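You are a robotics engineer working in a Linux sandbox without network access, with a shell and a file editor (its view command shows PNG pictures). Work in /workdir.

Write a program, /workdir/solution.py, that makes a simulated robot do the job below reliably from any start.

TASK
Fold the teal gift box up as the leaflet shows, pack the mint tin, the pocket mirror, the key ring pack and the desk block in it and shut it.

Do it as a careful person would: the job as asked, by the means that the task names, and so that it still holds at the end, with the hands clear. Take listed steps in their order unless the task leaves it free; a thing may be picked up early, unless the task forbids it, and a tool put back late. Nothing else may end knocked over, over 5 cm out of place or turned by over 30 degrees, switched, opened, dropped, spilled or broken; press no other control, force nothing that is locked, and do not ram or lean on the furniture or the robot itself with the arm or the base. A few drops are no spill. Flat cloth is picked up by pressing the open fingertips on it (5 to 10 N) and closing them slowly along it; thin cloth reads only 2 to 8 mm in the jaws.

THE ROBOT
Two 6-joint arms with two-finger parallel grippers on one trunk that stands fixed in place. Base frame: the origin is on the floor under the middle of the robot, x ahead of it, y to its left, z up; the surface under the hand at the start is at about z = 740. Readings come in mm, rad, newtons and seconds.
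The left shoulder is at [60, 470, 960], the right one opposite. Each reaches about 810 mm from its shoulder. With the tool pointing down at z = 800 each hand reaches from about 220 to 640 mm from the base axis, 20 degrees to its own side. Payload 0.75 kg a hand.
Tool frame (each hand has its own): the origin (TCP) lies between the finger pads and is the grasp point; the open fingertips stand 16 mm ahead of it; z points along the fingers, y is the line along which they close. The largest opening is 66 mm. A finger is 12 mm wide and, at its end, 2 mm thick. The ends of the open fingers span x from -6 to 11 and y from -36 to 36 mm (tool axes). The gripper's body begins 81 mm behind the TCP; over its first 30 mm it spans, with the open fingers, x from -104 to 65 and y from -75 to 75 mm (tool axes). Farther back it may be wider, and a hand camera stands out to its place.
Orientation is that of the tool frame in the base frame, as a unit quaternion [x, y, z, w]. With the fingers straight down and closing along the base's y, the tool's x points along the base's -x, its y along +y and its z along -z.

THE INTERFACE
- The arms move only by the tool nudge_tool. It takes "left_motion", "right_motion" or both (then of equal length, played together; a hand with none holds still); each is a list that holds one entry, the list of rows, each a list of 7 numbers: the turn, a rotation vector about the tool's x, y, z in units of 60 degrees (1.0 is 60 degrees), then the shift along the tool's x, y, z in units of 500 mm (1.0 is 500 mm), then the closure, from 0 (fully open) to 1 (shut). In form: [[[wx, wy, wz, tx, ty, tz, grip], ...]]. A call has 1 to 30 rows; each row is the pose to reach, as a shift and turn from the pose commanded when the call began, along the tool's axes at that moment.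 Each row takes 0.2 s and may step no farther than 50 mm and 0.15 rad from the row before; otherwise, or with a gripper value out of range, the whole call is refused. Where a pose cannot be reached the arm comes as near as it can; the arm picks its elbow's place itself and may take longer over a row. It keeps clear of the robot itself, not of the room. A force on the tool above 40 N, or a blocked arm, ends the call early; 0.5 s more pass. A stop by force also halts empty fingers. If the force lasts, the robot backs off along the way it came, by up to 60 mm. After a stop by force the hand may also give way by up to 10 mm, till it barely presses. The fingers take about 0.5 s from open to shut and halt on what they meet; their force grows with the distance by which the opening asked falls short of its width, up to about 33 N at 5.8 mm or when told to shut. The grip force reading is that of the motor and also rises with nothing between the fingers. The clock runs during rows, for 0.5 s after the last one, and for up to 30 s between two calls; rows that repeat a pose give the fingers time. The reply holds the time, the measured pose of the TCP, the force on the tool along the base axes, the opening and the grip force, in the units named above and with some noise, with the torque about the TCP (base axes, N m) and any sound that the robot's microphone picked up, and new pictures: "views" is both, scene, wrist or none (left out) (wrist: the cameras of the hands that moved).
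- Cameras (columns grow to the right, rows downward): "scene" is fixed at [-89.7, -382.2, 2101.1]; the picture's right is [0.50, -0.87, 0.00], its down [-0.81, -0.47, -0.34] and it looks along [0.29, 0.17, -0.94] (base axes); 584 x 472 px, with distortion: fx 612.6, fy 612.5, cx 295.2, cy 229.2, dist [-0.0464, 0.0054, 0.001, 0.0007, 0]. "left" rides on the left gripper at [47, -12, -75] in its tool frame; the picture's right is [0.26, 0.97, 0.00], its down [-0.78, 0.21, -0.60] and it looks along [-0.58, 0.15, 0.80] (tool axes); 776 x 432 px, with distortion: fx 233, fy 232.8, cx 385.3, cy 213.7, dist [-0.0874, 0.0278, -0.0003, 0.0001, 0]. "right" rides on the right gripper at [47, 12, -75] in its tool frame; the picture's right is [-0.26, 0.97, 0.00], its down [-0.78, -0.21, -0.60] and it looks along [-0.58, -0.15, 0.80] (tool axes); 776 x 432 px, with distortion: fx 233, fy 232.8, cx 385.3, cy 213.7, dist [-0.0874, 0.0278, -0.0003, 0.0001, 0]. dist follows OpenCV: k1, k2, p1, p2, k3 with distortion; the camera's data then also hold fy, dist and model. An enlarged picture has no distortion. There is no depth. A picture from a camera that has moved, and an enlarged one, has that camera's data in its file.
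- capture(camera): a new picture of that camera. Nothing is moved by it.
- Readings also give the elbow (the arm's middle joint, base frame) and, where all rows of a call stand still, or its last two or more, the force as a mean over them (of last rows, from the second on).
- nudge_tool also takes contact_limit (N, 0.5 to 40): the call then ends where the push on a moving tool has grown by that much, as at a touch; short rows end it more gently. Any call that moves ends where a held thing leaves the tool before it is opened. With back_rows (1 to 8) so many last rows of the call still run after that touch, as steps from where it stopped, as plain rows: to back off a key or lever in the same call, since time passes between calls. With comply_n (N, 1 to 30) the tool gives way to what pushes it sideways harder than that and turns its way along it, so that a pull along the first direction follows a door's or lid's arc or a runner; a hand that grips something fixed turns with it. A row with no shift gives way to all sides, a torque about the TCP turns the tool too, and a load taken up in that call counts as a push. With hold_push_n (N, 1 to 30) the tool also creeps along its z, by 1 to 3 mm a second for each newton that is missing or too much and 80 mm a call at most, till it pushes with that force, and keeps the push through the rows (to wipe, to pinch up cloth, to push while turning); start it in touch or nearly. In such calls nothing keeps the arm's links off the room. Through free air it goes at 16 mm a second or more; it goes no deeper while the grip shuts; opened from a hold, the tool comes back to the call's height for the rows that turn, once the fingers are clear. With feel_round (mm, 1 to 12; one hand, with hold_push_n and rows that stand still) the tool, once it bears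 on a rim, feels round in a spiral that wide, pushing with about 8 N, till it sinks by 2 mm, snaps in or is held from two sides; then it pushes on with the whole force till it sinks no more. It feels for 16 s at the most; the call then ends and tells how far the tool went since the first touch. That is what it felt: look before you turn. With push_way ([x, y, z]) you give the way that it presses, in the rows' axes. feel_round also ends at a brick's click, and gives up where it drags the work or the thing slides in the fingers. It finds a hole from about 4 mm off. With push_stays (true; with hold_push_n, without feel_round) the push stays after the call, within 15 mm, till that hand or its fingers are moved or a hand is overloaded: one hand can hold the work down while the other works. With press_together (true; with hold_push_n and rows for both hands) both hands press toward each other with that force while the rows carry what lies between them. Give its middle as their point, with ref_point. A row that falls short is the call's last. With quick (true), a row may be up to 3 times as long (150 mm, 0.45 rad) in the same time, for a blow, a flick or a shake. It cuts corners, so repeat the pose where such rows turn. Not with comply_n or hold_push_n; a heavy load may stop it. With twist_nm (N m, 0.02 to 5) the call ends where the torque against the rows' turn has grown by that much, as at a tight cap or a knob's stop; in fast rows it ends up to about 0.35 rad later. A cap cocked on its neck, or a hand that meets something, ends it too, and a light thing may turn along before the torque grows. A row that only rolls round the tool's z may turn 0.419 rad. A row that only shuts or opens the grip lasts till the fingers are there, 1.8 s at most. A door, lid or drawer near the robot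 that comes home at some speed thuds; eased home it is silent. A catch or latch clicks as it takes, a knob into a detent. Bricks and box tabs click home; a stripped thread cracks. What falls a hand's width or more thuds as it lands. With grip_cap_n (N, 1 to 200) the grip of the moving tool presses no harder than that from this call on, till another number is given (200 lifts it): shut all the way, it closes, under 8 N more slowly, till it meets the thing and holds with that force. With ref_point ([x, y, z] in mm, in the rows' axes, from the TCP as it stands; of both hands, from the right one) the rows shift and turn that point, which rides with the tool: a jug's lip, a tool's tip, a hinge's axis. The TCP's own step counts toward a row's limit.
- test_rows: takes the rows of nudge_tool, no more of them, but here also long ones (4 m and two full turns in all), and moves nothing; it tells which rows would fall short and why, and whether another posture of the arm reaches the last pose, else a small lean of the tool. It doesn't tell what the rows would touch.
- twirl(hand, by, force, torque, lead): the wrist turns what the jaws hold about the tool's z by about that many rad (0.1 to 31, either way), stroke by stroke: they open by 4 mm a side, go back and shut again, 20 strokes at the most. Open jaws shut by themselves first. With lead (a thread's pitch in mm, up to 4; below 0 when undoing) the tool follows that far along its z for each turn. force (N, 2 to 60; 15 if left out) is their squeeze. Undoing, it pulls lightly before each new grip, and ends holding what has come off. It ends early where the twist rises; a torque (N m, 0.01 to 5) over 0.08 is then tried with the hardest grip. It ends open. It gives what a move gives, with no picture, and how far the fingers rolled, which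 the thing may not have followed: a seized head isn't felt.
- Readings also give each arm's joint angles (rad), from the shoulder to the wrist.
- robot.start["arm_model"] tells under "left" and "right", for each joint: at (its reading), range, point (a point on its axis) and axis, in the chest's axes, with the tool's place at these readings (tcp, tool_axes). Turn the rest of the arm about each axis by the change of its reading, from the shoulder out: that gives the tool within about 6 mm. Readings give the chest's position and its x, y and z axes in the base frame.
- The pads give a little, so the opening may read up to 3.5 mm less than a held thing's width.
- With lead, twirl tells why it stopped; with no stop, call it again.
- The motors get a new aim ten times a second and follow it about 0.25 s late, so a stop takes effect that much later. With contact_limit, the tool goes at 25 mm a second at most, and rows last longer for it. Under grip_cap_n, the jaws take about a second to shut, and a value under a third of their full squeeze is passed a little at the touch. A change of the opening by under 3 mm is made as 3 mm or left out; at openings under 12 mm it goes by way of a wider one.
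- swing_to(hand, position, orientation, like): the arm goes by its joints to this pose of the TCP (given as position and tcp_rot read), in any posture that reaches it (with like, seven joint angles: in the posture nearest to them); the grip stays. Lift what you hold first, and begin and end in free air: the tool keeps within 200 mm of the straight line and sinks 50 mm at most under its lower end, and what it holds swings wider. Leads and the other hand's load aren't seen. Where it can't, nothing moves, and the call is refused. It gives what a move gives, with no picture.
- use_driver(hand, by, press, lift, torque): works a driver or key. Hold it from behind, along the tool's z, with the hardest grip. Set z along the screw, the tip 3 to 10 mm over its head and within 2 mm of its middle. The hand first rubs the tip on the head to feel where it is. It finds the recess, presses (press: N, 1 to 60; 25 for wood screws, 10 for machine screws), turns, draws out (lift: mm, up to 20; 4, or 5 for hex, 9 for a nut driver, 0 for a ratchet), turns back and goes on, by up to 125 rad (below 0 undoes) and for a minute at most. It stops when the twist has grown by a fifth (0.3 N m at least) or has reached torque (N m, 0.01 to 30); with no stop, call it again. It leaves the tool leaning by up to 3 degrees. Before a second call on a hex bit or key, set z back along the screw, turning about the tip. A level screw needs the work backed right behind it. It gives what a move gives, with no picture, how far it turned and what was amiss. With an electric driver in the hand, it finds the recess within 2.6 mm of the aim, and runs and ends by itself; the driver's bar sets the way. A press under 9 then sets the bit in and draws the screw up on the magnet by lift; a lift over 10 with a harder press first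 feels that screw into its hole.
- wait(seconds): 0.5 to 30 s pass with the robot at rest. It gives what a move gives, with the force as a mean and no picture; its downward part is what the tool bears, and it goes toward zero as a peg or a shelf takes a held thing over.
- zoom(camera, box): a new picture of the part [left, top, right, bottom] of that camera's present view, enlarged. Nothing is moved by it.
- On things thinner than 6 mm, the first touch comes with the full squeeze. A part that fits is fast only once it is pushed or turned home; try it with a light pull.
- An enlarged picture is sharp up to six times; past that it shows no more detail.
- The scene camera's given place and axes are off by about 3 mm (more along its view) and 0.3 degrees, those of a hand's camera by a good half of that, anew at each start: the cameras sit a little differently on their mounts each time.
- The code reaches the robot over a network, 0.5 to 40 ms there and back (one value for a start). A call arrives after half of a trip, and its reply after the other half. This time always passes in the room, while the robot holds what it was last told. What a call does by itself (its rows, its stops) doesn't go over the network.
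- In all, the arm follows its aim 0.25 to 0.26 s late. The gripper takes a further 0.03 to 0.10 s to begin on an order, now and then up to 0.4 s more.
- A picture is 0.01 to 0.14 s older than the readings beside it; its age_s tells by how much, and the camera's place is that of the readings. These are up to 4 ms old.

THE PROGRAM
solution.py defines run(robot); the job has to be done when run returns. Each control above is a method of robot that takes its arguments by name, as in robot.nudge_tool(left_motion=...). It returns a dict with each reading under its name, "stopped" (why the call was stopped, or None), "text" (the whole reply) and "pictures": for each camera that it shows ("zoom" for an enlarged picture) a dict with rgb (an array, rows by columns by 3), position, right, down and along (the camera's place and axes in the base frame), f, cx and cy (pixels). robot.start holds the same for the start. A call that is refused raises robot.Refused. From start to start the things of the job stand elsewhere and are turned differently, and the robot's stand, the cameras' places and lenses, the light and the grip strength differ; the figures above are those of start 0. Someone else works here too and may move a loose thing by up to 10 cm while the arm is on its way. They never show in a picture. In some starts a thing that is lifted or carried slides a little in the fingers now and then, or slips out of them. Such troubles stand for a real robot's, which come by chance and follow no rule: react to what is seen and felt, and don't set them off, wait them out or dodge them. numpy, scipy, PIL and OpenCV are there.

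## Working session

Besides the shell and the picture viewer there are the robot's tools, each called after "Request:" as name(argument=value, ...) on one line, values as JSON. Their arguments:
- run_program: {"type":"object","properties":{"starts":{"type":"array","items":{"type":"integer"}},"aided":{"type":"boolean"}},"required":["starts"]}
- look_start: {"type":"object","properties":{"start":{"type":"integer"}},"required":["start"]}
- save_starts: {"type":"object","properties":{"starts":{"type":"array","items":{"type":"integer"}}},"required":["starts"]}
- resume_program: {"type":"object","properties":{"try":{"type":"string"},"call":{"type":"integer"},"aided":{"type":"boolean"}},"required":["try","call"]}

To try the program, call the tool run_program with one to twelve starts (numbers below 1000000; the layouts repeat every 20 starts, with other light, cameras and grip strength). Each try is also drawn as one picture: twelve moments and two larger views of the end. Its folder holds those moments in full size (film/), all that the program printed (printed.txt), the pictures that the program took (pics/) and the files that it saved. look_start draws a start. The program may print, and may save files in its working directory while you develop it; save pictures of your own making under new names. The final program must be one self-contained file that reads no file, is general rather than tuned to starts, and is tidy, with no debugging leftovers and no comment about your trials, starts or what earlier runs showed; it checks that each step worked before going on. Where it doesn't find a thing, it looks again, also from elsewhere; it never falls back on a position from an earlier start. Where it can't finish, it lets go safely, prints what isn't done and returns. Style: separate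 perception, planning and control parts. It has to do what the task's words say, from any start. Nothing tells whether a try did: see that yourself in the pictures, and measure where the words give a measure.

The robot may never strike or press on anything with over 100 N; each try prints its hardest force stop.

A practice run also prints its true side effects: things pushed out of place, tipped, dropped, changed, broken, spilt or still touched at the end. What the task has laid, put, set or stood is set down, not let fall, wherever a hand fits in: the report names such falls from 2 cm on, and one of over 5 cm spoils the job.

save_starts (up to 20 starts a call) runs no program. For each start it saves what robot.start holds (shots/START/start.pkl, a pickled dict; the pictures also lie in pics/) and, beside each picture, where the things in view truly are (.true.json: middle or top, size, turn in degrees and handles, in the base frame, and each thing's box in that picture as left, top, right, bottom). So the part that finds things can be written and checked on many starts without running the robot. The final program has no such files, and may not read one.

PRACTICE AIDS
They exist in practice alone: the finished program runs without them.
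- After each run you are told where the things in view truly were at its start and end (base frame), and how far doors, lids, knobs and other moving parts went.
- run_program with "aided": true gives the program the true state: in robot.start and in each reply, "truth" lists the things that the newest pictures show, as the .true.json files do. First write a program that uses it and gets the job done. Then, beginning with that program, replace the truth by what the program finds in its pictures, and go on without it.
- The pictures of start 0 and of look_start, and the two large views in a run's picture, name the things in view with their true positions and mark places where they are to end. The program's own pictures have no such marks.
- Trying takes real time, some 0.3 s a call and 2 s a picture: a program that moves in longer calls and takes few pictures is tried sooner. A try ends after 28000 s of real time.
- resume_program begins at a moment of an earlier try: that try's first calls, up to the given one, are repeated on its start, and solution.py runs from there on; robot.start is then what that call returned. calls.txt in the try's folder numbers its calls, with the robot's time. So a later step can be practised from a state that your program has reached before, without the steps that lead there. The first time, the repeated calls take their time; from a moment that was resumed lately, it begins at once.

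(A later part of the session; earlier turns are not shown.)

```bash
cd /workdir; cat src/40_planning.py
```

```text
# ============================================================================
# Planning
#
# A plan is a list of steps. Each gives the tool's true pose, the opening to
# ask for, and the force and torque that the tool is to put on the work.
# ============================================================================

MAX_OPENING = 66.0
FINGERTIP = 16.0
TRAVEL_HEIGHT = 130.0
SHOULDERS = {'left': np.array([60.0, 470.0, 960.0]), 'right': np.array([60.0, -470.0, 960.0])}

Step = namedtuple('Step', 'tool opening wrench rows', defaults=(None, np.zeros(6), 1))


def tool_axes(closing, toward=X, lean=0.0):
    """Fingers down and closing along one direction, then the hand leant toward another."""
    closing = unit([closing[0], closing[1], 0])
    upright = np.stack([np.cross(UP, closing), closing, -UP], 1)
    return turn(np.cross(UP, toward), lean) @ upright


def fingertip(point, rotation, opening=None, push=(0, 0, 0), aside=0.0, rows=1):
    """The step that puts a fingertip, so far aside of the tool's axis, at a point."""
    lever = rotation @ [0, aside, FINGERTIP]
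    wrench = np.r_[push, np.cross(lever, push) / 1000]
    return Step(pose(point - lever, rotation), opening, wrench, rows)


def reaching_axes(side, *points):
    """The natural orientation for pressing at these points, leant as the reach needs."""
    spans = [(point - SHOULDERS[side]) * [1, 1, 0] for point in points]
    span = max(spans, key=norm)
    lean = math.degrees(math.asin(np.clip((norm(span) - 565) / 216, 0, 0.65)))
    return tool_axes(np.cross(UP, span), -span, lean)


def parking_pose(side):
    sign = 1 if side == 'left' else -1
    return pose([300, sign * 330, TABLE + 240], tool_axes(turn(UP, -sign * 30) @ Y))


class Slide:
    """Steps that press a spot of the box and slide it from one pose to another."""
    PRESS = 9.0

    def __init__(self, side, start, goal, spot):
        self.path = [apply(blend(start, goal, share), [*spot, CARD]) for share in (0, 0.3, 0.6, 1)]
        self.rotation = reaching_axes(side, *self.path)
        self.down = -self.PRESS * UP
        self.pull = self.down + 0.4 * self.PRESS * unit(self.path[-1] - self.path[0] + 1e-6)
        self.end = self.path[-1]

    def above(self):
        return fingertip(self.path[0] + 75 * UP, self.rotation, 0)

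    def touch(self):
        return [fingertip(self.path[0] + 4 * UP, self.rotation),
                fingertip(self.path[0], self.rotation, push=self.down, rows=3)]

    def draw(self):
        return [fingertip(point, self.rotation, push=self.pull) for point in self.path + [self.end]]

    def make_up(self, moved):
        """Aim past the end by as much as the hand has trailed."""
        self.end = self.end + (self.path[-1] - self.path[0] - moved) * [1, 1, 0]

    def finish(self):
        return [fingertip(self.end, self.rotation, push=self.pull, rows=3),
                fingertip(self.end + 8 * UP, self.rotation, rows=2),
                fingertip(self.end + 75 * UP, self.rotation)]


class FlapStroke:
    """Steps that fold a flap up from the table with one hand.

    The inner fingertip pins the card just inside the crease and the outer
    finger takes the flap's edge. The hand then rolls about the inner tip.
    """
    LEVEL, INSET, PRESS = -2.5, 5.0, 33.0

    def __init__(self, box, names, along, sign):
        crease, self.outward = box.crease(names[0])
        self.origin = crease + CARD / 2 * UP + along * np.cross(UP, self.outward)
        self.sign = sign
        self.angle = sum(box.angles[name] for name in names)
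        last = PANELS[names[-1]]
        edge = apply(box.panel_frames()[names[-1]], last.crease + last.width * last.outward)
        self.reach = max((edge - crease) @ self.outward, 0.0)
        self.span = self.reach + self.INSET - 1
        self.deep = last.width
        self.wide = min(self.span + 9, MAX_OPENING)

    def step(self, inset, roll, width, opening=None, height=0.0, press=0.0, rows=1):
        rotation = tool_axes(self.sign * self.outward, -self.outward, roll)
        point = self.origin - (inset + 1) * self.outward + height * UP
        push = -press * (UP + 0.06 * self.outward)
        return fingertip(point, rotation, opening, push, -self.sign * (width / 2 + 1), rows)

    def above(self, height, rows=1):
        return self.step(self.INSET, self.LEVEL, self.wide, self.wide, height, rows=rows)

    def take_edge(self):
        return [self.step(self.INSET, self.LEVEL, self.wide, press=8, rows=2),
                self.step(self.INSET, self.LEVEL, self.wide, press=self.PRESS, rows=3),
                self.step(self.INSET, self.LEVEL, self.span, max(self.span - 14, 0), press=self.PRESS),
                self.step(self.INSET, self.LEVEL, self.span, press=self.PRESS, rows=4)]

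    def lift(self, start, end, per_row):
        return [self.step(self.INSET, roll, self.span, press=self.PRESS)
                for roll in np.linspace(start, end, math.ceil((end - start) / per_row) + 1)[1:]]

    def let_down(self, roll):
        """Roll back until the crease no longer pushes, then let go."""
        held = self.angle + roll + 5
        slack = max(roll - held + springback(held), 3)
        return [self.step(self.INSET, slack, self.span, press=12, rows=5),
                self.step(self.INSET, slack, self.span, height=4, rows=2),
                self.step(self.INSET + 3, slack, self.wide, self.wide, height=6, rows=2),
                self.step(self.INSET + 3, 0, self.wide, height=75, rows=4)]

    def pinch(self, press):
        return [self.step(self.INSET, self.LEVEL, self.wide, press=press, rows=3),
                self.step(2, 0, CARD, 0, press=press, rows=6),
                self.step(2, 0, CARD, 0, press=press, rows=3)]

    def roll_over(self, roll):
        """With the flap pinched, roll clear of the table, so that the card follows freely."""
        return [self.step(2, 0, CARD, height=1.5, rows=4)] + [
            self.step(2, part, CARD, height=1.5)
            for part in np.linspace(0, roll, math.ceil(roll / 3) + 1)[1:]]

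    def roll_back(self, start, end):
        steps = [self.step(2, roll, CARD, height=1.5)
                 for roll in np.linspace(start, end, math.ceil((start - end) / 3.5) + 1)[1:]]
        return steps + [self.step(2, end, CARD, height=4, rows=2),
                        self.step(14, end, 30, 30, height=6, rows=3),
                        self.step(14, 0, 30, height=70, rows=4)]

    def astride(self, height, press=0.0, rows=1):
        return self.step(self.deep, 2, MAX_OPENING, MAX_OPENING, height, press, rows)

    def leaning(self, angle, press, rows):
        """With the inner tip far inside the crease, the outer finger holds the flap at an angle."""
        roll = float(np.clip(angle - 84, 2, 44))
        radius = self.deep if angle - roll < 90 else (self.deep * sin(roll) + 1) / sin(angle - roll)
        width = min(self.deep * cos(roll) + radius * cos(angle - roll) + 0.5, MAX_OPENING)
        return self.step(self.deep, roll, width, width, press=press, rows=rows)

    def fold_over(self, angle):
        return ([self.astride(5), self.astride(0, self.PRESS, rows=4)]
                + [self.leaning(part, self.PRESS, 2 if part < 125 else 4)
                   for part in np.linspace(self.angle, angle, 11)])

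    def come_back(self, angle):
        steps = [self.leaning(part, np.interp(part, [95, angle], [12, 24]), 2)
                 for part in np.linspace(angle, 85, 8)]
        return ([step._replace(opening=min(step.opening + 8, MAX_OPENING)) for step in steps]
                + [self.astride(0, 10, rows=2), self.astride(5, rows=2), self.astride(75)])


class Carry:
    """Steps that take a standing wall by its faces and slide the box to a pose."""

    def __init__(self, box, name, goal, sign):
        crease, outward = box.crease(name)
        rotation = tool_axes(sign * outward, outward, 90 - box.angles[name])
        self.grasp = fingertip(crease - 20 * rotation[:, 2], rotation).tool
        self.path = [blend(box.frame, goal, share) @ inv(box.frame) @ self.grasp
                     for share in (0.25, 0.5, 0.75, 1)]

    @staticmethod
    def over(tool):
        return shifted(tool, -55 * tool[:3, 2])

    def take(self):
        return [Step(self.grasp), Step(self.grasp, 0, rows=3), Step(self.grasp, rows=2)]

    def draw(self):
        return [Step(tool) for tool in self.path] + [Step(self.path[-1], rows=2)]

    def leave(self):
        return [Step(self.path[-1], 34, rows=3), Step(self.over(self.path[-1]))]


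class EarStroke:
    """Steps that swing an ear inward with one hand.

    The inner fingertip pins the box where the ear is to end, and the outer
    finger closes toward it along an arc about the ear's crease. The hand leans
    more and more away from the side wall on the way.
    """
    PRESS = 24.0

    def __init__(self, box, name, sign):
        self.hinge, self.along = box.crease(name)
        self.inward = -box.crease(PANELS[name].parent)[1]
        self.sign = sign
        angle = box.angles[name]
        self.start = angle - (27 if angle < 66 else 22)
        self.end, *self.leans = (104, 0, 0) if angle < 35 else (139, 0, 18) if angle < 66 else (150, 12, 30)
        self.radius = min(31.5 / sin((self.end + 4 - self.start) / 2), 42)
        self.pin = self.on_arc(self.end + 4, self.radius + 3)

    def on_arc(self, angle, radius):
        point = self.hinge + radius * (cos(angle) * self.along + sin(angle) * self.inward)
        return np.array([point[0], point[1], TABLE + CARD])

    def step(self, angle, height=0.0, press=0.0, rows=1):
        share = (angle - self.start) / (self.end - self.start)
        outer = self.on_arc(angle, self.radius + 6 * share - 3)
        outward, width = unit(outer - self.pin), min(norm(outer - self.pin), MAX_OPENING)
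        away = unit(((outer + self.pin) / 2 - self.hinge) * [1, 1, 0])
        lean = np.interp(share, [0, 0.8], self.leans)
        rotation = turn(np.cross(UP, away), lean) @ tool_axes(self.sign * outward, -outward, 3)
        return fingertip(self.pin + (height + 6 * sin(lean)) * UP, rotation, width, -press * UP,
                         -self.sign * (width / 2 + 1), rows)

    def sweep(self, start, end, press):
        count = math.ceil(abs(end - start) / 10)
        return [self.step(angle, 0, press) for angle in np.linspace(start, end, count + 1)[1:]]

    def swing_in(self):
        return ([self.step(self.start, 5), self.step(self.start, 0, self.PRESS, rows=3)]
                + self.sweep(self.start, self.end - 7, self.PRESS))

    def swing_back(self):
        free = max(springback(self.end) - 20, self.start)
        return (self.sweep(self.end - 7, free, self.PRESS)
                + [self.step(free, 5, rows=2), self.step(free, 70)])


class EarPush:
    """Steps that push an ear far in with the closed fingers, while the other hand holds the box."""
    RADIUS, HEIGHT, END = 44.0, 24.0, 155.0

    def __init__(self, box, name, sign):
        self.hinge, self.along = box.crease(name)
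        self.inward = -box.crease(PANELS[name].parent)[1]
        behind = unit((self.along + self.inward) * [1, 1, 0])
        self.rotation = tool_axes(sign * behind, behind, 21)
        self.start = box.angles[name] - 30

    def step(self, angle, height=0.0, force=0.0, rows=1):
        point = self.hinge + self.RADIUS * (cos(angle) * self.along + sin(angle) * self.inward)
        point[2] = TABLE + self.HEIGHT + height
        push = force * (cos(angle) * self.inward - sin(angle) * self.along)
        return fingertip(point, self.rotation, 0, push, rows=rows)

    def push(self):
        return [self.step(self.start, rows=3)] + [
            self.step(angle, force=np.interp(angle, [80, self.END], [0, 3]), rows=2)
            for angle in np.linspace(self.start, self.END, 7)[1:]]

    def leave(self):
        return [self.step(angle, rows=2) for angle in (130, 105, 80)] + [self.step(75, 70)]


class Press:
    """Steps that press down on a point with the closed fingers."""

    def __init__(self, point, rotation, force):
        self.point, self.rotation, self.force = point, rotation, force

    def above(self, height=85, rows=1):
        return fingertip(self.point + height * UP, self.rotation, 0, rows=rows)

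    def press(self, brace=np.zeros(3), rows=1):
        return fingertip(self.point, self.rotation, push=brace - self.force * UP, rows=rows)

    def take(self):
        return [self.above(4), self.press(rows=5)]

    def leave(self):
        return [self.above(4, rows=4), self.above()]


def hold_from_behind(box):
    back = box.direction(Y)
    return Press(box.point(30, 45, CARD + 2.5), tool_axes(np.cross(back, UP), back, 25), 30)


def hold_from_front(box):
    point = box.point(15, -35, CARD + 2)
    toward = (SHOULDERS['left'] - point) * [1, 1, 0]
    return Press(point, tool_axes(box.direction(-Y), toward, 23), 26)


def press_ridge(box, force):
    rotation = tool_axes(box.direction([1, 0.5, 0]), box.direction([-0.55, 1, 0]), 21)
    return Press(box.point(-83, -95, 56 - force / 12), rotation, force)


class FrontWall:
    """Steps that raise the front wall and roll the inner wall over the ears.

    The outer finger holds the front wall and the inner fingertip guides the
    inner wall. Their places are given as (out from the crease, up from the table).
    """
    LEAN, GRIP = 38.0, 38.0

    def __init__(self, box, along=0.0):
        crease, self.outward = box.crease('front wall')
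        self.origin = crease - CARD / 2 * UP + along * box.direction(X)
        self.rest = box.angles['front wall']

    def step(self, outer, lean, width, push=(0, 0), opening=None, rows=1):
        rotation = tool_axes(self.outward, self.outward, lean)
        point = self.origin + outer[0] * self.outward + outer[1] * UP
        return fingertip(point, rotation, width if opening is None else opening,
                         push[0] * self.outward + push[1] * UP, width / 2, rows)

    def under(self, angle, rows=1):
        """The outer fingertip under the wall at this angle, with the push that it takes."""
        force = 0.22 * max(angle - max(self.rest, springback(angle)), 0)
        return self.step((self.GRIP * cos(angle) + 1.5, self.GRIP * sin(angle) + 1), self.LEAN,
                         MAX_OPENING, (-force * sin(angle), force * cos(angle)), rows=rows)

    def entry(self, distance):
        """The outer fingertip just outside the wall, drawn back along the tool."""
        start = (66, 1) if self.rest < 20 else (52 * cos(self.rest - 15), 52 * sin(self.rest - 15))
        return self.step((start[0] + distance * sin(self.LEAN), start[1] + distance * cos(self.LEAN)),
                         self.LEAN, MAX_OPENING)

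    def scoop(self):
        if self.rest >= 20:
            return [self.under(self.rest, rows=3)]
        return [self.step((68, 1), self.LEAN, MAX_OPENING, (0, -4), rows=2),
                self.step((50, 1), self.LEAN, MAX_OPENING, (-3, -2), rows=4),
                self.step((45, 6), self.LEAN, MAX_OPENING, (-3, 2), rows=3)]

    def raise_wall(self):
        angles = (20, 35, 50, 65, 77, 86)
        return [self.under(angle, rows=4) for angle in angles if angle > self.rest]

    def lower_wall(self):
        self.rest = springback(86)
        return [self.under(angle, rows=2) for angle in (75, 60, 45)] + [self.entry(0), self.entry(70)]

    def roll_over(self):
        steps = [self.step((2.5, 40), 42, width, (-8, 0), rows=3) for width in (MAX_OPENING, 54)]
        for angle in (155, 170, 185, 200, 215, 230, 245, 258):
            top = np.interp(angle, [155, 258], [10, 50])
            inner = np.array([-6.4 * sin(top) + 38 * cos(angle), 52 + 6.4 * cos(top) + 38 * sin(angle)])
            span = np.array([2.0, min(39, inner[1] + 6)]) - inner
            force = np.interp(angle, [155, 258], [0, 6])
            push = (-8 - force * sin(angle), force * cos(angle))
            steps.append(self.step(inner + span, max(-heading(span), 0), norm(span), push, rows=4))
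        return steps

    def squeeze(self, height, press=0.0):
        return [self.step((1.5, height), 0, 9.4, (0, -press), 0, rows=4)] * 2

    def leave(self):
        """Open so wide that the walls are free even if they spring apart."""
        return [self.step((1.5, 16), 0, 9.4, opening=0, rows=4),
                self.step((36, 24), 0, MAX_OPENING, rows=5), self.step((36, 110), 0, MAX_OPENING)]

    def backstop(self, distance=0.0, away=0.0):
        """The closed fingers stand before the finished wall, so that the box cannot slide."""
        outer = 4 + away + distance * sin(self.LEAN), 40 + distance * cos(self.LEAN)
        return self.step(outer, self.LEAN, 0)

    def tucking(self, *places):
        return [self.step(place, 42, 0, rows=3) for place in places]

    def tuck(self):
        """The closed fingers reach over the wall and push the lid's flap in."""
        return self.tucking((14, 42), (11, 78), (-5, 78), (-15, 77), (-15, 77))

    def guide_down(self):
        return self.tucking((-12, 69), (-9.5, 63))

    def back_to_wall(self):
        return self.tucking((14, 70), (14, 42), (4, 40))


class LidLift:
    """Steps that take the lid by its flap and crease it and the back wall a little."""

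    def __init__(self, box, sign):
        self.box = box
        self.flap = Carry(box, 'lid flap', box.frame, sign)
        self.held = inv(box.panel_frames()['lid flap']) @ self.flap.grasp

    def at(self, total):
        frames = self.box.panel_frames(**{'back wall': 0.44 * total, 'lid': 0.56 * total})
        return Step(frames['lid flap'] @ self.held, rows=2)

    def up(self):
        return [self.at(total) for total in (3, 8, 15, 22, 30, 37, 44, 50, 56)
                if total > self.box.lid_angle]

    def down(self):
        steps = [self.at(total) for total in (48, 40, 32, 25)]
        return steps + [Step(steps[-1].tool, 40, rows=3), Step(self.flap.over(steps[-1].tool))]


class LidSweep:
    """Steps that push the lid up and over with one fingertip behind it.

    The fingertip keeps to one place on the lid, so that the back wall leads.
    Angles are those of the lid to the table; tables give, for some of them, the
    back wall's share and the hand's lean.
    """

    def __init__(self, box, sign, along, walls, leans):
        self.box, self.sign, self.along = box, sign, along
        self.back, self.first = box.direction(Y), box.lid_angle
        self.leans = np.transpose(leans)
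        self.walls = np.transpose([(self.first, box.angles['back wall'])]
                                  + [pair for pair in walls if pair[0] > self.first + 8])

    def at(self, total, off=0.0, force=None, rows=1):
        wall, lean = np.interp(total, *self.walls), np.interp(total, *self.leans)
        panel = PANELS['lid']
        frame = self.box.panel_frames(**{'back wall': wall, 'lid': total - wall})['lid']
        edge = apply(frame, panel.crease + panel.width * Y - CARD / 2 * UP)
        slope = max(total, 111 - lean)
        normal = cos(slope) * UP - sin(slope) * self.back
        down = -cos(slope) * self.back - sin(slope) * UP
        point = edge + (panel.width - self.along) * down - (off + 2) * normal
        point[2] = max(point[2], TABLE + 5)
        if force is None:
            force = np.interp(total, [self.first, max(150, self.first + 1)], [0, 300 / self.along])
        return fingertip(point, tool_axes(self.sign * self.back, self.back, lean), 0,
                         force * normal, rows=rows)

    def entry(self, total):
        """Clear of the lid's edge, from where the fingers slide in behind it."""
        tool = self.at(total, 22).tool
        return Step(shifted(tool, (self.along - 225) * tool[:3, 2]), 0)

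    def enter(self):
        return [self.at(self.first, 22), self.at(self.first, 8, rows=2)]

    def sweep(self, start, end, off=0.0, stride=4.0):
        count = max(math.ceil(abs(end - start) / stride), 1)
        return [self.at(total, off) for total in np.linspace(start, end, count + 1)[1:]]

    def reached(self, tool):
        """The lid's angle when the hand is at this pose."""
        return min(np.arange(self.first, 181), key=lambda total: gap(self.at(total).tool, tool)[0])


def raising_sweep(box, sign):
    return LidSweep(box, sign, 160, [(115, 64)], [(40, 45), (100, 33)])


def shutting_sweep(box, sign):
    return LidSweep(box, sign, 120, [(115, 78), (132, 91), (180, 91)],
                    [(45, 58), (115, 36), (150, 30), (180, 20)])


class Transfer:
    """Steps that take an item across its narrow way and set it down in its slot in the box.

    The hand leans toward the box's front for the reach, with its camera on the low side.
    """
    HOVER = 78.0

    def __init__(self, box, name, sight, spin, lean):
        self.item, self.lean = ITEMS[name], lean
        self.source = pose([sight.x, sight.y, ITEM_BOTTOM], turn(UP, sight.yaw + spin))
        self.slot = pose(box.point(*self.item.slot), box.frame[:3, :3] @ turn(UP, 180))

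    def step(self, frame, height=0.0, opening=None, rows=1):
        across, along = frame[:3, 0], frame[:3, 1]
        point = frame[:3, 3] - 7 * sin(self.lean) * along + (3 + 7 * sin(self.lean) + height) * UP
        return fingertip(point, tool_axes(across, along, self.lean), opening, rows=rows)

    def hover(self):
        return self.step(self.source, self.HOVER, MAX_OPENING)

    def descend(self):
        return [self.step(self.source, 26, rows=2), self.step(self.source, 26)]

    def take(self):
        return [self.step(self.source, rows=4), self.step(self.source), self.step(self.source, 0, 0),
                self.step(self.source, rows=6)]

    def lift(self):
        return [self.step(self.source, 68, rows=5)]

    def over_slot(self):
        return self.step(self.slot, 68)

    def lower(self):
        return [self.step(self.slot, 24, rows=3), self.step(self.slot, 24)]

    def set_down(self):
        return [self.step(self.slot, 5, rows=2), self.step(self.slot, -1, rows=3)]

    def leave(self):
        opening = min(self.item.width + 9, MAX_OPENING)
        return [self.step(self.slot, 0, opening), self.step(self.slot, rows=3),
                self.step(self.slot, self.HOVER, rows=5)]


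def calibration_poses(side, box):
    """Poses from which a hand's camera sees the flat blank in different ways."""
    sign = 1 if side == 'right' else -1
    middle = min(box.frame[1, 3], -60) if side == 'right' else max(box.frame[1, 3] + 110, -20)
    return [pose([x, middle - sign * aside, TABLE + height],
                 tool_axes(turn(UP, sign * yaw) @ Y, turn(UP, sign * toward) @ -X, lean))
            for x, aside, height, lean, toward, yaw in (
                (330, 0, 150, 0, 0, 0), (300, 120, 130, 0, 0, 60), (400, 40, 120, 30, 90, 90),
                (320, 110, 220, 15, 180, 20), (390, -10, 100, 25, 60, 10), (300, 0, 110, 25, 90, 50))]


def survey_poses(again):
    """Poses from which the left camera looks over the table's left half."""
    places = ((330, 150, 0), (440, 160, 0), (400, 210, -70)) if not again else (
        (340, 20, 0), (450, 60, 0), (360, 290, 0), (470, 280, 0))
    return [pose([x, y, TABLE + 190], tool_axes(turn(UP, yaw) @ Y)) for x, y, yaw in places]


def overlooking_pose(box):
    """The pose from which the left camera sees into the box over its front wall."""
    front = box.direction(-Y)
    return fingertip(box.point(0, -55, 165), tool_axes(np.cross(front, UP), front, 14)).tool
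```

```bash
cd /workdir; cat src/10_geometry.py src/20_box.py src/50_control.py
```

```text
"""Fold the teal gift box, pack the four items in it and shut it.

Lengths are in mm, forces in N, angles in degrees (joint angles in rad).
Parts: geometry, the box model, perception, planning, control and the job.
"""
import contextlib
import copy
import itertools
import math
import re
from collections import namedtuple

import cv2
import numpy as np
from scipy.optimize import least_squares
from scipy.spatial.transform import Rotation

# ============================================================================
# Geometry
# ============================================================================

TABLE = 740.0
X, Y, UP = np.eye(3)
inv = np.linalg.inv
norm = np.linalg.norm


def sin(degrees):
    return math.sin(math.radians(degrees))


def cos(degrees):
    return math.cos(math.radians(degrees))


def wrap(degrees):
    return (degrees + 180) % 360 - 180


def unit(vector):
    return np.asarray(vector, float) / norm(vector)


def heading(vector):
    return math.degrees(math.atan2(vector[1], vector[0]))


def from_rotvec(vector):
    return cv2.Rodrigues(np.asarray(vector, float))[0]


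def to_rotvec(rotation):
    return Rotation.from_matrix(rotation).as_rotvec()


def turn(axis, degrees):
    return from_rotvec(unit(axis) * math.radians(degrees))


def pose(position, rotation):
    result = np.eye(4)
    result[:3, :3], result[:3, 3] = rotation, position
    return result


def table_pose(x, y, yaw):
    return pose([x, y, TABLE], turn(UP, yaw))


def about(point, rotation):
    """The motion that applies a rotation about a point."""
    return pose(point - rotation @ point, rotation)


def twist(vector):
    return pose(vector[:3], from_rotvec(vector[3:]))


def shifted(frame, offset):
    return pose(frame[:3, 3] + offset, frame[:3, :3])


def apply(frame, points):
    return np.asarray(points, float) @ frame[:3, :3].T + frame[:3, 3]


def blend(start, end, share):
    swing = to_rotvec(start[:3, :3].T @ end[:3, :3])
    return pose(start[:3, 3] + (end[:3, 3] - start[:3, 3]) * share,
                start[:3, :3] @ from_rotvec(swing * share))


def gap(start, end):
    """Distance (mm) and turn (rad) between two poses."""
    return (norm(end[:3, 3] - start[:3, 3]),
            norm(to_rotvec(start[:3, :3].T @ end[:3, :3])))


# ============================================================================
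# The box model
#
# Box frame: the origin is on the table under the middle of the base, +y runs
# toward the lid and +x toward the right side. Outlines are those of the flat
# blank, counter-clockwise from the crease; a fold angle is 0 when flat.
# ============================================================================

CARD = 3.0
Panel = namedtuple('Panel', 'parent crease outward width outline')


def make_panel(parent, outline):
    """A panel whose crease runs from the outline's last point to its first."""
    outline = np.array([[x, y, 0.0] for x, y in outline])
    crease = (outline[0] + outline[-1]) / 2 + UP * CARD / 2
    outward = unit(np.cross(UP, outline[0] - outline[-1]))
    width = ((outline - crease) @ outward).max()
    return Panel(parent, crease, outward, width, outline)


def make_panels():
    def mirrored(outline):
        return [(-x, y) for x, y in outline[::-1]]

    def symmetric(half):
        return half + mirrored(half)

    panels = {'base': make_panel(None, symmetric([(96.5, -101.5), (96.5, 101.5)]))}
    for name, parent, half in (
            ('front wall', 'base', [(-97.8, -101.5), (-97.8, -151.6)]),
            ('wall top', 'front wall', [(-93.8, -151.6), (-93.8, -158)]),
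            ('inner wall', 'wall top', [(-93.8, -158), (-90.7, -205.6)]),
            ('back wall', 'base', [(97.8, 101.5), (97.8, 153.2)]),
            ('lid', 'back wall', [(91.6, 153.2), (91.6, 346)]),
            ('lid flap', 'lid', [(87, 346), (75.6, 388)])):
        panels[name] = make_panel(parent, symmetric(half))
    for name, parent, outline in (
            ('side', 'base', [(96.5, -98), (146.2, -98), (146.2, 98), (96.5, 98)]),
            ('front ear', 'side', [(99.2, -98), (99.2, -157.2), (134, -157.2),
                                   (144, -136.8), (144, -98)]),
            ('back ear', 'side', [(144, 98), (144, 136.8), (134, 156.4),
                                  (99.2, 156.4), (99.2, 98)]),
            ('lid wing', 'lid', [(91.6, 159), (105, 165), (118, 178), (134, 204.8),
                                 (134, 322.8), (91.6, 339)])):
        for hand, points in (('right ', outline), ('left ', mirrored(outline))):
            panels[hand + name] = make_panel(
                hand + parent if parent == 'side' else parent, points)
    return panels


PANELS = make_panels()
TAB = [(36, -205.5), (37.5, -208.5), (69, -208.5), (70.4, -205.5)]
SLOT = [(34.8, -96.8), (71.6, -96.8), (71.6, -92), (34.8, -92)]


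class Box:
    """Where the box stands and how far each crease is folded."""

    def __init__(self, frame, angles=None):
        self.frame = frame
        self.angles = dict(angles or {name: 0.0 for name in PANELS if name != 'base'})

    @property
    def lid_angle(self):
        """The lid's angle to the table, which is 180 when it is shut."""
        return self.angles['back wall'] + self.angles['lid']

    def point(self, x, y, z=CARD):
        return apply(self.frame, [x, y, z])

    def direction(self, vector):
        return self.frame[:3, :3] @ vector

    def panel_frames(self, **folds):
        """For each panel, the motion that takes it from the flat blank to the world."""
        angles = {**self.angles, **folds}
        frames = {'base': self.frame}
        for name, panel in PANELS.items():
            if panel.parent:
                fold = turn(np.cross(panel.outward, UP), angles[name])
                frames[name] = frames[panel.parent] @ about(panel.crease, fold)
        return frames

    def crease(self, name):
        """Middle of a crease and the way that its panel points when unfolded."""
        panel = PANELS[name]
        parent = self.panel_frames()[panel.parent]
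        return apply(parent, panel.crease), parent[:3, :3] @ panel.outward

    def hinges(self):
        """Name, middle and axis of each crease."""
        frames = self.panel_frames()
        return [(name, apply(frames[name], panel.crease),
                 frames[name][:3, :3] @ np.cross(panel.outward, UP))
                for name, panel in PANELS.items() if panel.parent]


def springback(angle):
    """The angle at which a crease stays after it was held at the given one."""
    return max(0.0, 0.635 * (angle - 10))


def overfold(angle):
    """The angle at which a crease has to be held so as to stay at the given one."""
    return angle / 0.635 + 10


# ============================================================================
# Control
# ============================================================================

class Stopped(Exception):
    """A motion could not be planned or ended before its last row."""


class Chain:
    """Kinematics of one arm, from the model that the robot reports."""
    JOINTS = [0, 1, 3, 4, 5, 6]

    def __init__(self, model, chest):
        def column(key):
            return np.array(model[key], float)[self.JOINTS]

        self.rest, self.limits = column('at'), column('range')
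        self.points = column('point') + chest
        self.axes = np.array([unit(axis) for axis in column('axis')])
        tool = Rotation.from_matrix(np.array(model['tool_axes']).T).as_matrix()
        self.tool = pose(np.array(model['tcp']) + chest, tool)

    def links(self, joints):
        """The tool's pose, and a point on each joint's axis with that axis."""
        frame, points, axes = np.eye(4), [], []
        for point, axis, angle in zip(self.points, self.axes, joints - self.rest):
            points.append(frame[:3, :3] @ point + frame[:3, 3])
            axes.append(frame[:3, :3] @ axis)
            frame = frame @ about(point, from_rotvec(axis * angle))
        return frame @ self.tool, np.array(points), np.array(axes)

    def forward(self, joints):
        return self.links(joints)[0]

    def jacobian(self, joints):
        tool, points, axes = self.links(joints)
        return tool, np.vstack([np.cross(axes, tool[:3, 3] - points).T, axes.T])

    def weight_torques(self, joints):
        tool, points, axes = self.links(joints)
        masses = ((0.8, (points[1] + points[2]) / 2, 2),
                  (0.7, (points[2] + points[4]) / 2, 3),
                  (0.9, 0.55 * points[4] + 0.45 * tool[:3, 3] - 8 * tool[:3, 0], 6))
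        torques = np.zeros(6)
        for mass, centre, carriers in masses:
            moments = np.cross(centre - points, -9.81e-3 * mass * UP)
            torques[:carriers] += (axes * moments).sum(1)[:carriers]
        return torques

    def inverse(self, goal, joints):
        """The joint angles near the given ones that reach a pose, or None."""
        scale = np.array([1, 1, 1, 200, 200, 200.0])
        for _ in range(60):
            tool, jacobian = self.jacobian(joints)
            swing = to_rotvec(goal[:3, :3] @ tool[:3, :3].T)
            error = np.r_[goal[:3, 3] - tool[:3, 3], swing] * scale
            if norm(error) < 0.05:
                return joints
            jacobian *= scale[:, None]
            change = np.linalg.solve(jacobian.T @ jacobian + 100 * np.eye(6), jacobian.T @ error)
            joints = np.clip(joints + change * min(1, 0.4 / np.abs(change).max()), *self.limits.T)
        return None

    def posture(self, goal):
        """The elbow-up joint angles that reach a pose, or None."""
        azimuth = math.radians(heading(goal[:3, 3] - self.points[0]))
        yaw = math.radians(heading(np.cross(goal[:3, 1], UP)))
        roll = np.clip((azimuth - yaw + math.pi) % math.tau - math.pi, -2.9, 2.9)
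        sense = self.axes[0, 2]
        return self.inverse(goal, np.array([sense * azimuth, 0.4, 1.3, 0, 1.5, sense * roll]))


class Hand:
    """One arm: turns wanted poses and pushes into poses to command.

    The joints are soft and have friction, so each command leads its aim by the
    friction lag, the sag under the arm's weight and the give under the push.
    """
    LAG = np.radians([0.28, 0.75, 0.45, 0.22, 0.22, 0.4])
    SAG = np.radians([0, 0.19, 0.11, 0, 0, 0])
    GIVE = np.radians([0.55, 0.2, 0.25, 0.57, 0.57, 1.0])

    def __init__(self, side, start):
        self.side = side
        self.chain = Chain(start['arm_model'][side], np.array(start['chest position']))
        self.offsets = np.zeros(6)
        self.mount = np.eye(4)
        self.read(start)
        self.opening = self.width
        self.forget_command()

    def read(self, reply):
        rotation = Rotation.from_quat(reply[self.side + '_tcp_rot']).as_matrix()
        self.reading = pose(reply[self.side + '_position'], rotation)
        coarse = np.array(reply[self.side + '_joint angles'])[Chain.JOINTS]
        fine = self.chain.inverse(self.reading, coarse)
        self.joints = coarse if fine is None else fine
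        self.width = reply[self.side + '_grip_width']
        self.force = np.array(reply[self.side + '_force'])
        self.squeeze = reply[self.side + '_gripper_force']

    def forget_command(self):
        """After a stop the robot's command is the pose that it reads."""
        self.command, self.aim = self.reading, self.joints
        self.lead, self.give, self.relief, self.bias, self.wrench = np.zeros((5, 6))

    @property
    def tool(self):
        return self.chain.forward(self.joints + self.offsets)

    @property
    def aimed_tool(self):
        return self.chain.forward(self.aim + self.offsets)

    def posture(self, goal):
        joints = self.chain.posture(goal)
        if joints is None:
            raise Stopped(f'the {self.side} hand cannot reach {goal[:3, 3].round()}')
        return joints - self.offsets

    def aim_at(self, joints, wrench):
        """Under a firm press the lead is kept from adding to the motors' downward force."""
        levers = self.chain.jacobian(joints)[1].T * [1e-3, 1e-3, 1e-3, 1, 1, 1]
        compliance = self.GIVE[:, None] * levers
        give = compliance @ wrench
        travel = joints + give - self.aim - self.give
        self.lead = np.clip(self.lead + travel / math.radians(0.15), -1, 1)
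        rise = np.linalg.lstsq(compliance, self.lead * self.LAG, rcond=1e-4)[0][2]
        self.relief = -compliance[:, 2] * rise * np.interp(-wrench[2], [14, 22], [0, 1])
        self.aim, self.give, self.wrench = joints, give, wrench
        return self.row()

    def row(self):
        sag = self.SAG * self.chain.weight_torques(self.aim)
        joints = self.aim + self.give + self.relief + self.lead * self.LAG - sag + self.bias
        return self.chain.forward(joints), self.opening

    def rows_needed(self, step, pace):
        distance, angle = gap(self.aimed_tool, step.tool)
        push = norm(step.wrench[:3] - self.wrench[:3])
        return max(step.rows, math.ceil(max(distance / pace, angle * 300 / pace, push / 8) - 1e-3))

    def rows_to(self, step, count):
        start, wrench, opening = self.aimed_tool, self.wrench, self.opening
        rows = []
        for share in np.arange(1, count + 1) / count:
            joints = self.chain.inverse(blend(start, step.tool, share), self.aim + self.offsets)
            if joints is None:
                raise Stopped(f'the {self.side} hand cannot reach {step.tool[:3, 3].round()}')
            if step.opening is not None:
                self.opening = opening + (step.opening - opening) * share
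            rows.append(self.aim_at(joints - self.offsets, wrench + (step.wrench - wrench) * share))
        return rows

    def rows_by_joints(self, goal):
        start, end = self.aim, self.posture(goal)
        distance, angle = gap(self.aimed_tool, goal)
        count = math.ceil(max(distance / 38, angle / 0.12, np.abs(end - start).max() / 0.13, 1))
        return [self.aim_at(start + (end - start) * share, np.zeros(6))
                for share in np.arange(1, count + 1) / count]

    def trim_row(self):
        """A row that takes out what the joints still miss of their aim."""
        error = self.aim - self.joints
        off = np.abs(error) > np.radians([0.1, 0.1, 0.12, 0.25, 0.25, 0.4])
        engaged = np.abs(self.lead) > 0.99
        short = engaged & (np.sign(error) == np.sign(self.lead))
        self.bias = self.bias + off * error * np.where(short, 0.8, 0.5 * engaged)
        self.lead = np.where(off & ~short, np.sign(error), self.lead)
        return self.row()


class Rig:
    """Both arms and the cameras behind the robot's interface."""

    def __init__(self, robot):
        self.robot = robot
        self.hands = {side: Hand(side, robot.start) for side in ('left', 'right')}
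        self.clicks = 0

    def note(self, reply):
        self.clicks += sum(line.count('click') for line in re.findall('heard.*', reply['text']))
        for hand in self.hands.values():
            if hand.side + '_position' in reply:
                hand.read(reply)
        return reply

    def move(self, pace=30, **plans):
        """Play lists of steps, given under 'left' and 'right', at up to pace mm a row."""
        options = {key: plans.pop(key) for key in list(plans) if key not in self.hands}
        before = {side: dict(vars(self.hands[side])) for side in plans}
        rows = {side: [] for side in plans}
        try:
            for steps in zip(*plans.values()):
                moves = [(self.hands[side], step) for side, step in zip(plans, steps)]
                count = max(hand.rows_needed(step, pace) for hand, step in moves)
                for hand, step in moves:
                    rows[hand.side] += hand.rows_to(step, count)
        except Stopped:
            for side, state in before.items():
                vars(self.hands[side]).update(state)
            raise
        self.send(rows, **options)

    def send(self, rows, loaded=False, **options):
        """Play rows. Unless loaded, go on where the robot stops because the grip has eased."""
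        while any(rows.values()):
            rows = self.split_long_rows(rows)
            motions = {}
            for side, track in rows.items():
                hand = self.hands[side]
                motions[side + '_motion'] = [[self.encode(inv(hand.command) @ tool, opening)
                                              for tool, opening in track[:30]]]
                hand.command = track[:30][-1][0]
            reply = self.note(self.robot.nudge_tool(**motions, **options))
            eased = re.search(r'row (\d+).*left the tool', reply['stopped'] or '')
            if eased and not loaded:
                for side in rows:
                    self.hands[side].command = self.hands[side].reading
                played = int(eased[1])
                rows = {side: track[played:] or track[-1:] for side, track in rows.items()}
            elif reply['stopped'] or 'out of reach' in reply['text']:
                for side in rows:
                    self.hands[side].forget_command()
                raise Stopped(reply['stopped'] or 'out of reach')
            else:
                rows = {side: track[30:] for side, track in rows.items()}

    def split_long_rows(self, rows):
        last = {side: self.hands[side].command for side in rows}
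        result = {side: [] for side in rows}
        for together in zip(*rows.values()):
            gaps = [gap(last[side], tool) for side, (tool, _) in zip(rows, together)]
            count = max(1, math.ceil(max(max(d / 49, a / 0.148) for d, a in gaps)))
            for side, (tool, opening) in zip(rows, together):
                result[side] += [(blend(last[side], tool, (i + 1) / count), opening)
                                 for i in range(count)]
                last[side] = tool
        return result

    @staticmethod
    def encode(change, opening):
        row = np.r_[to_rotvec(change[:3, :3]) / (math.pi / 3), change[:3, 3] / 500,
                    np.clip(1 - opening / MAX_OPENING, 0, 1)]
        return [float(value) for value in row]

    def travel(self, side, goal, opening=None, height=TRAVEL_HEIGHT, **options):
        """Go to a pose through free air, by way of the given height over the table."""
        hand = self.hands[side]
        rows, start = [], hand.aimed_tool
        hand.posture(goal)
        far = norm((goal - start)[:2, 3]) > 40 or gap(start, goal)[1] > 0.35
        if far and start[2, 3] < TABLE + height - 5:
            step = Step(shifted(start, UP * (TABLE + height - start[2, 3])))
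            rows += hand.rows_to(step, hand.rows_needed(step, 35))
        if opening is not None:
            hand.opening = opening
        if far and goal[2, 3] < TABLE + height - 5:
            rows += hand.rows_by_joints(shifted(goal, UP * (TABLE + height - goal[2, 3])))
        rows += hand.rows_by_joints(goal)
        self.send({side: rows + rows[-1:] * 2}, **options)
        if gap(hand.tool, goal)[0] > 8:
            self.anchor(side)

    def anchor(self, side):
        """Make the robot's command equal the one that is kept here (in free air)."""
        hand = self.hands[side]
        hand.bias = np.zeros(6)
        hand.command = hand.row()[0]
        self.note(self.robot.swing_to(
            hand=side, position=hand.command[:3, 3].tolist(),
            orientation=Rotation.from_matrix(hand.command[:3, :3]).as_quat().tolist(),
            like=np.insert(hand.aim, 2, 0).tolist()))

    def trim(self, side):
        self.send({side: [self.hands[side].trim_row()]})

    def wait(self, seconds):
        self.note(self.robot.wait(seconds=seconds))

    def hand_picture(self, side):
        """A picture from a hand's camera, and that camera's nominal pose on the tool."""
        picture = self.note(self.robot.capture(camera=side))['pictures'][side]
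        return picture, inv(self.hands[side].reading) @ camera_pose(picture)

    def scene_picture(self, window):
        reply = self.robot.zoom(camera='scene', box=[int(round(edge)) for edge in window])
        return self.note(reply)['pictures']['zoom']
```

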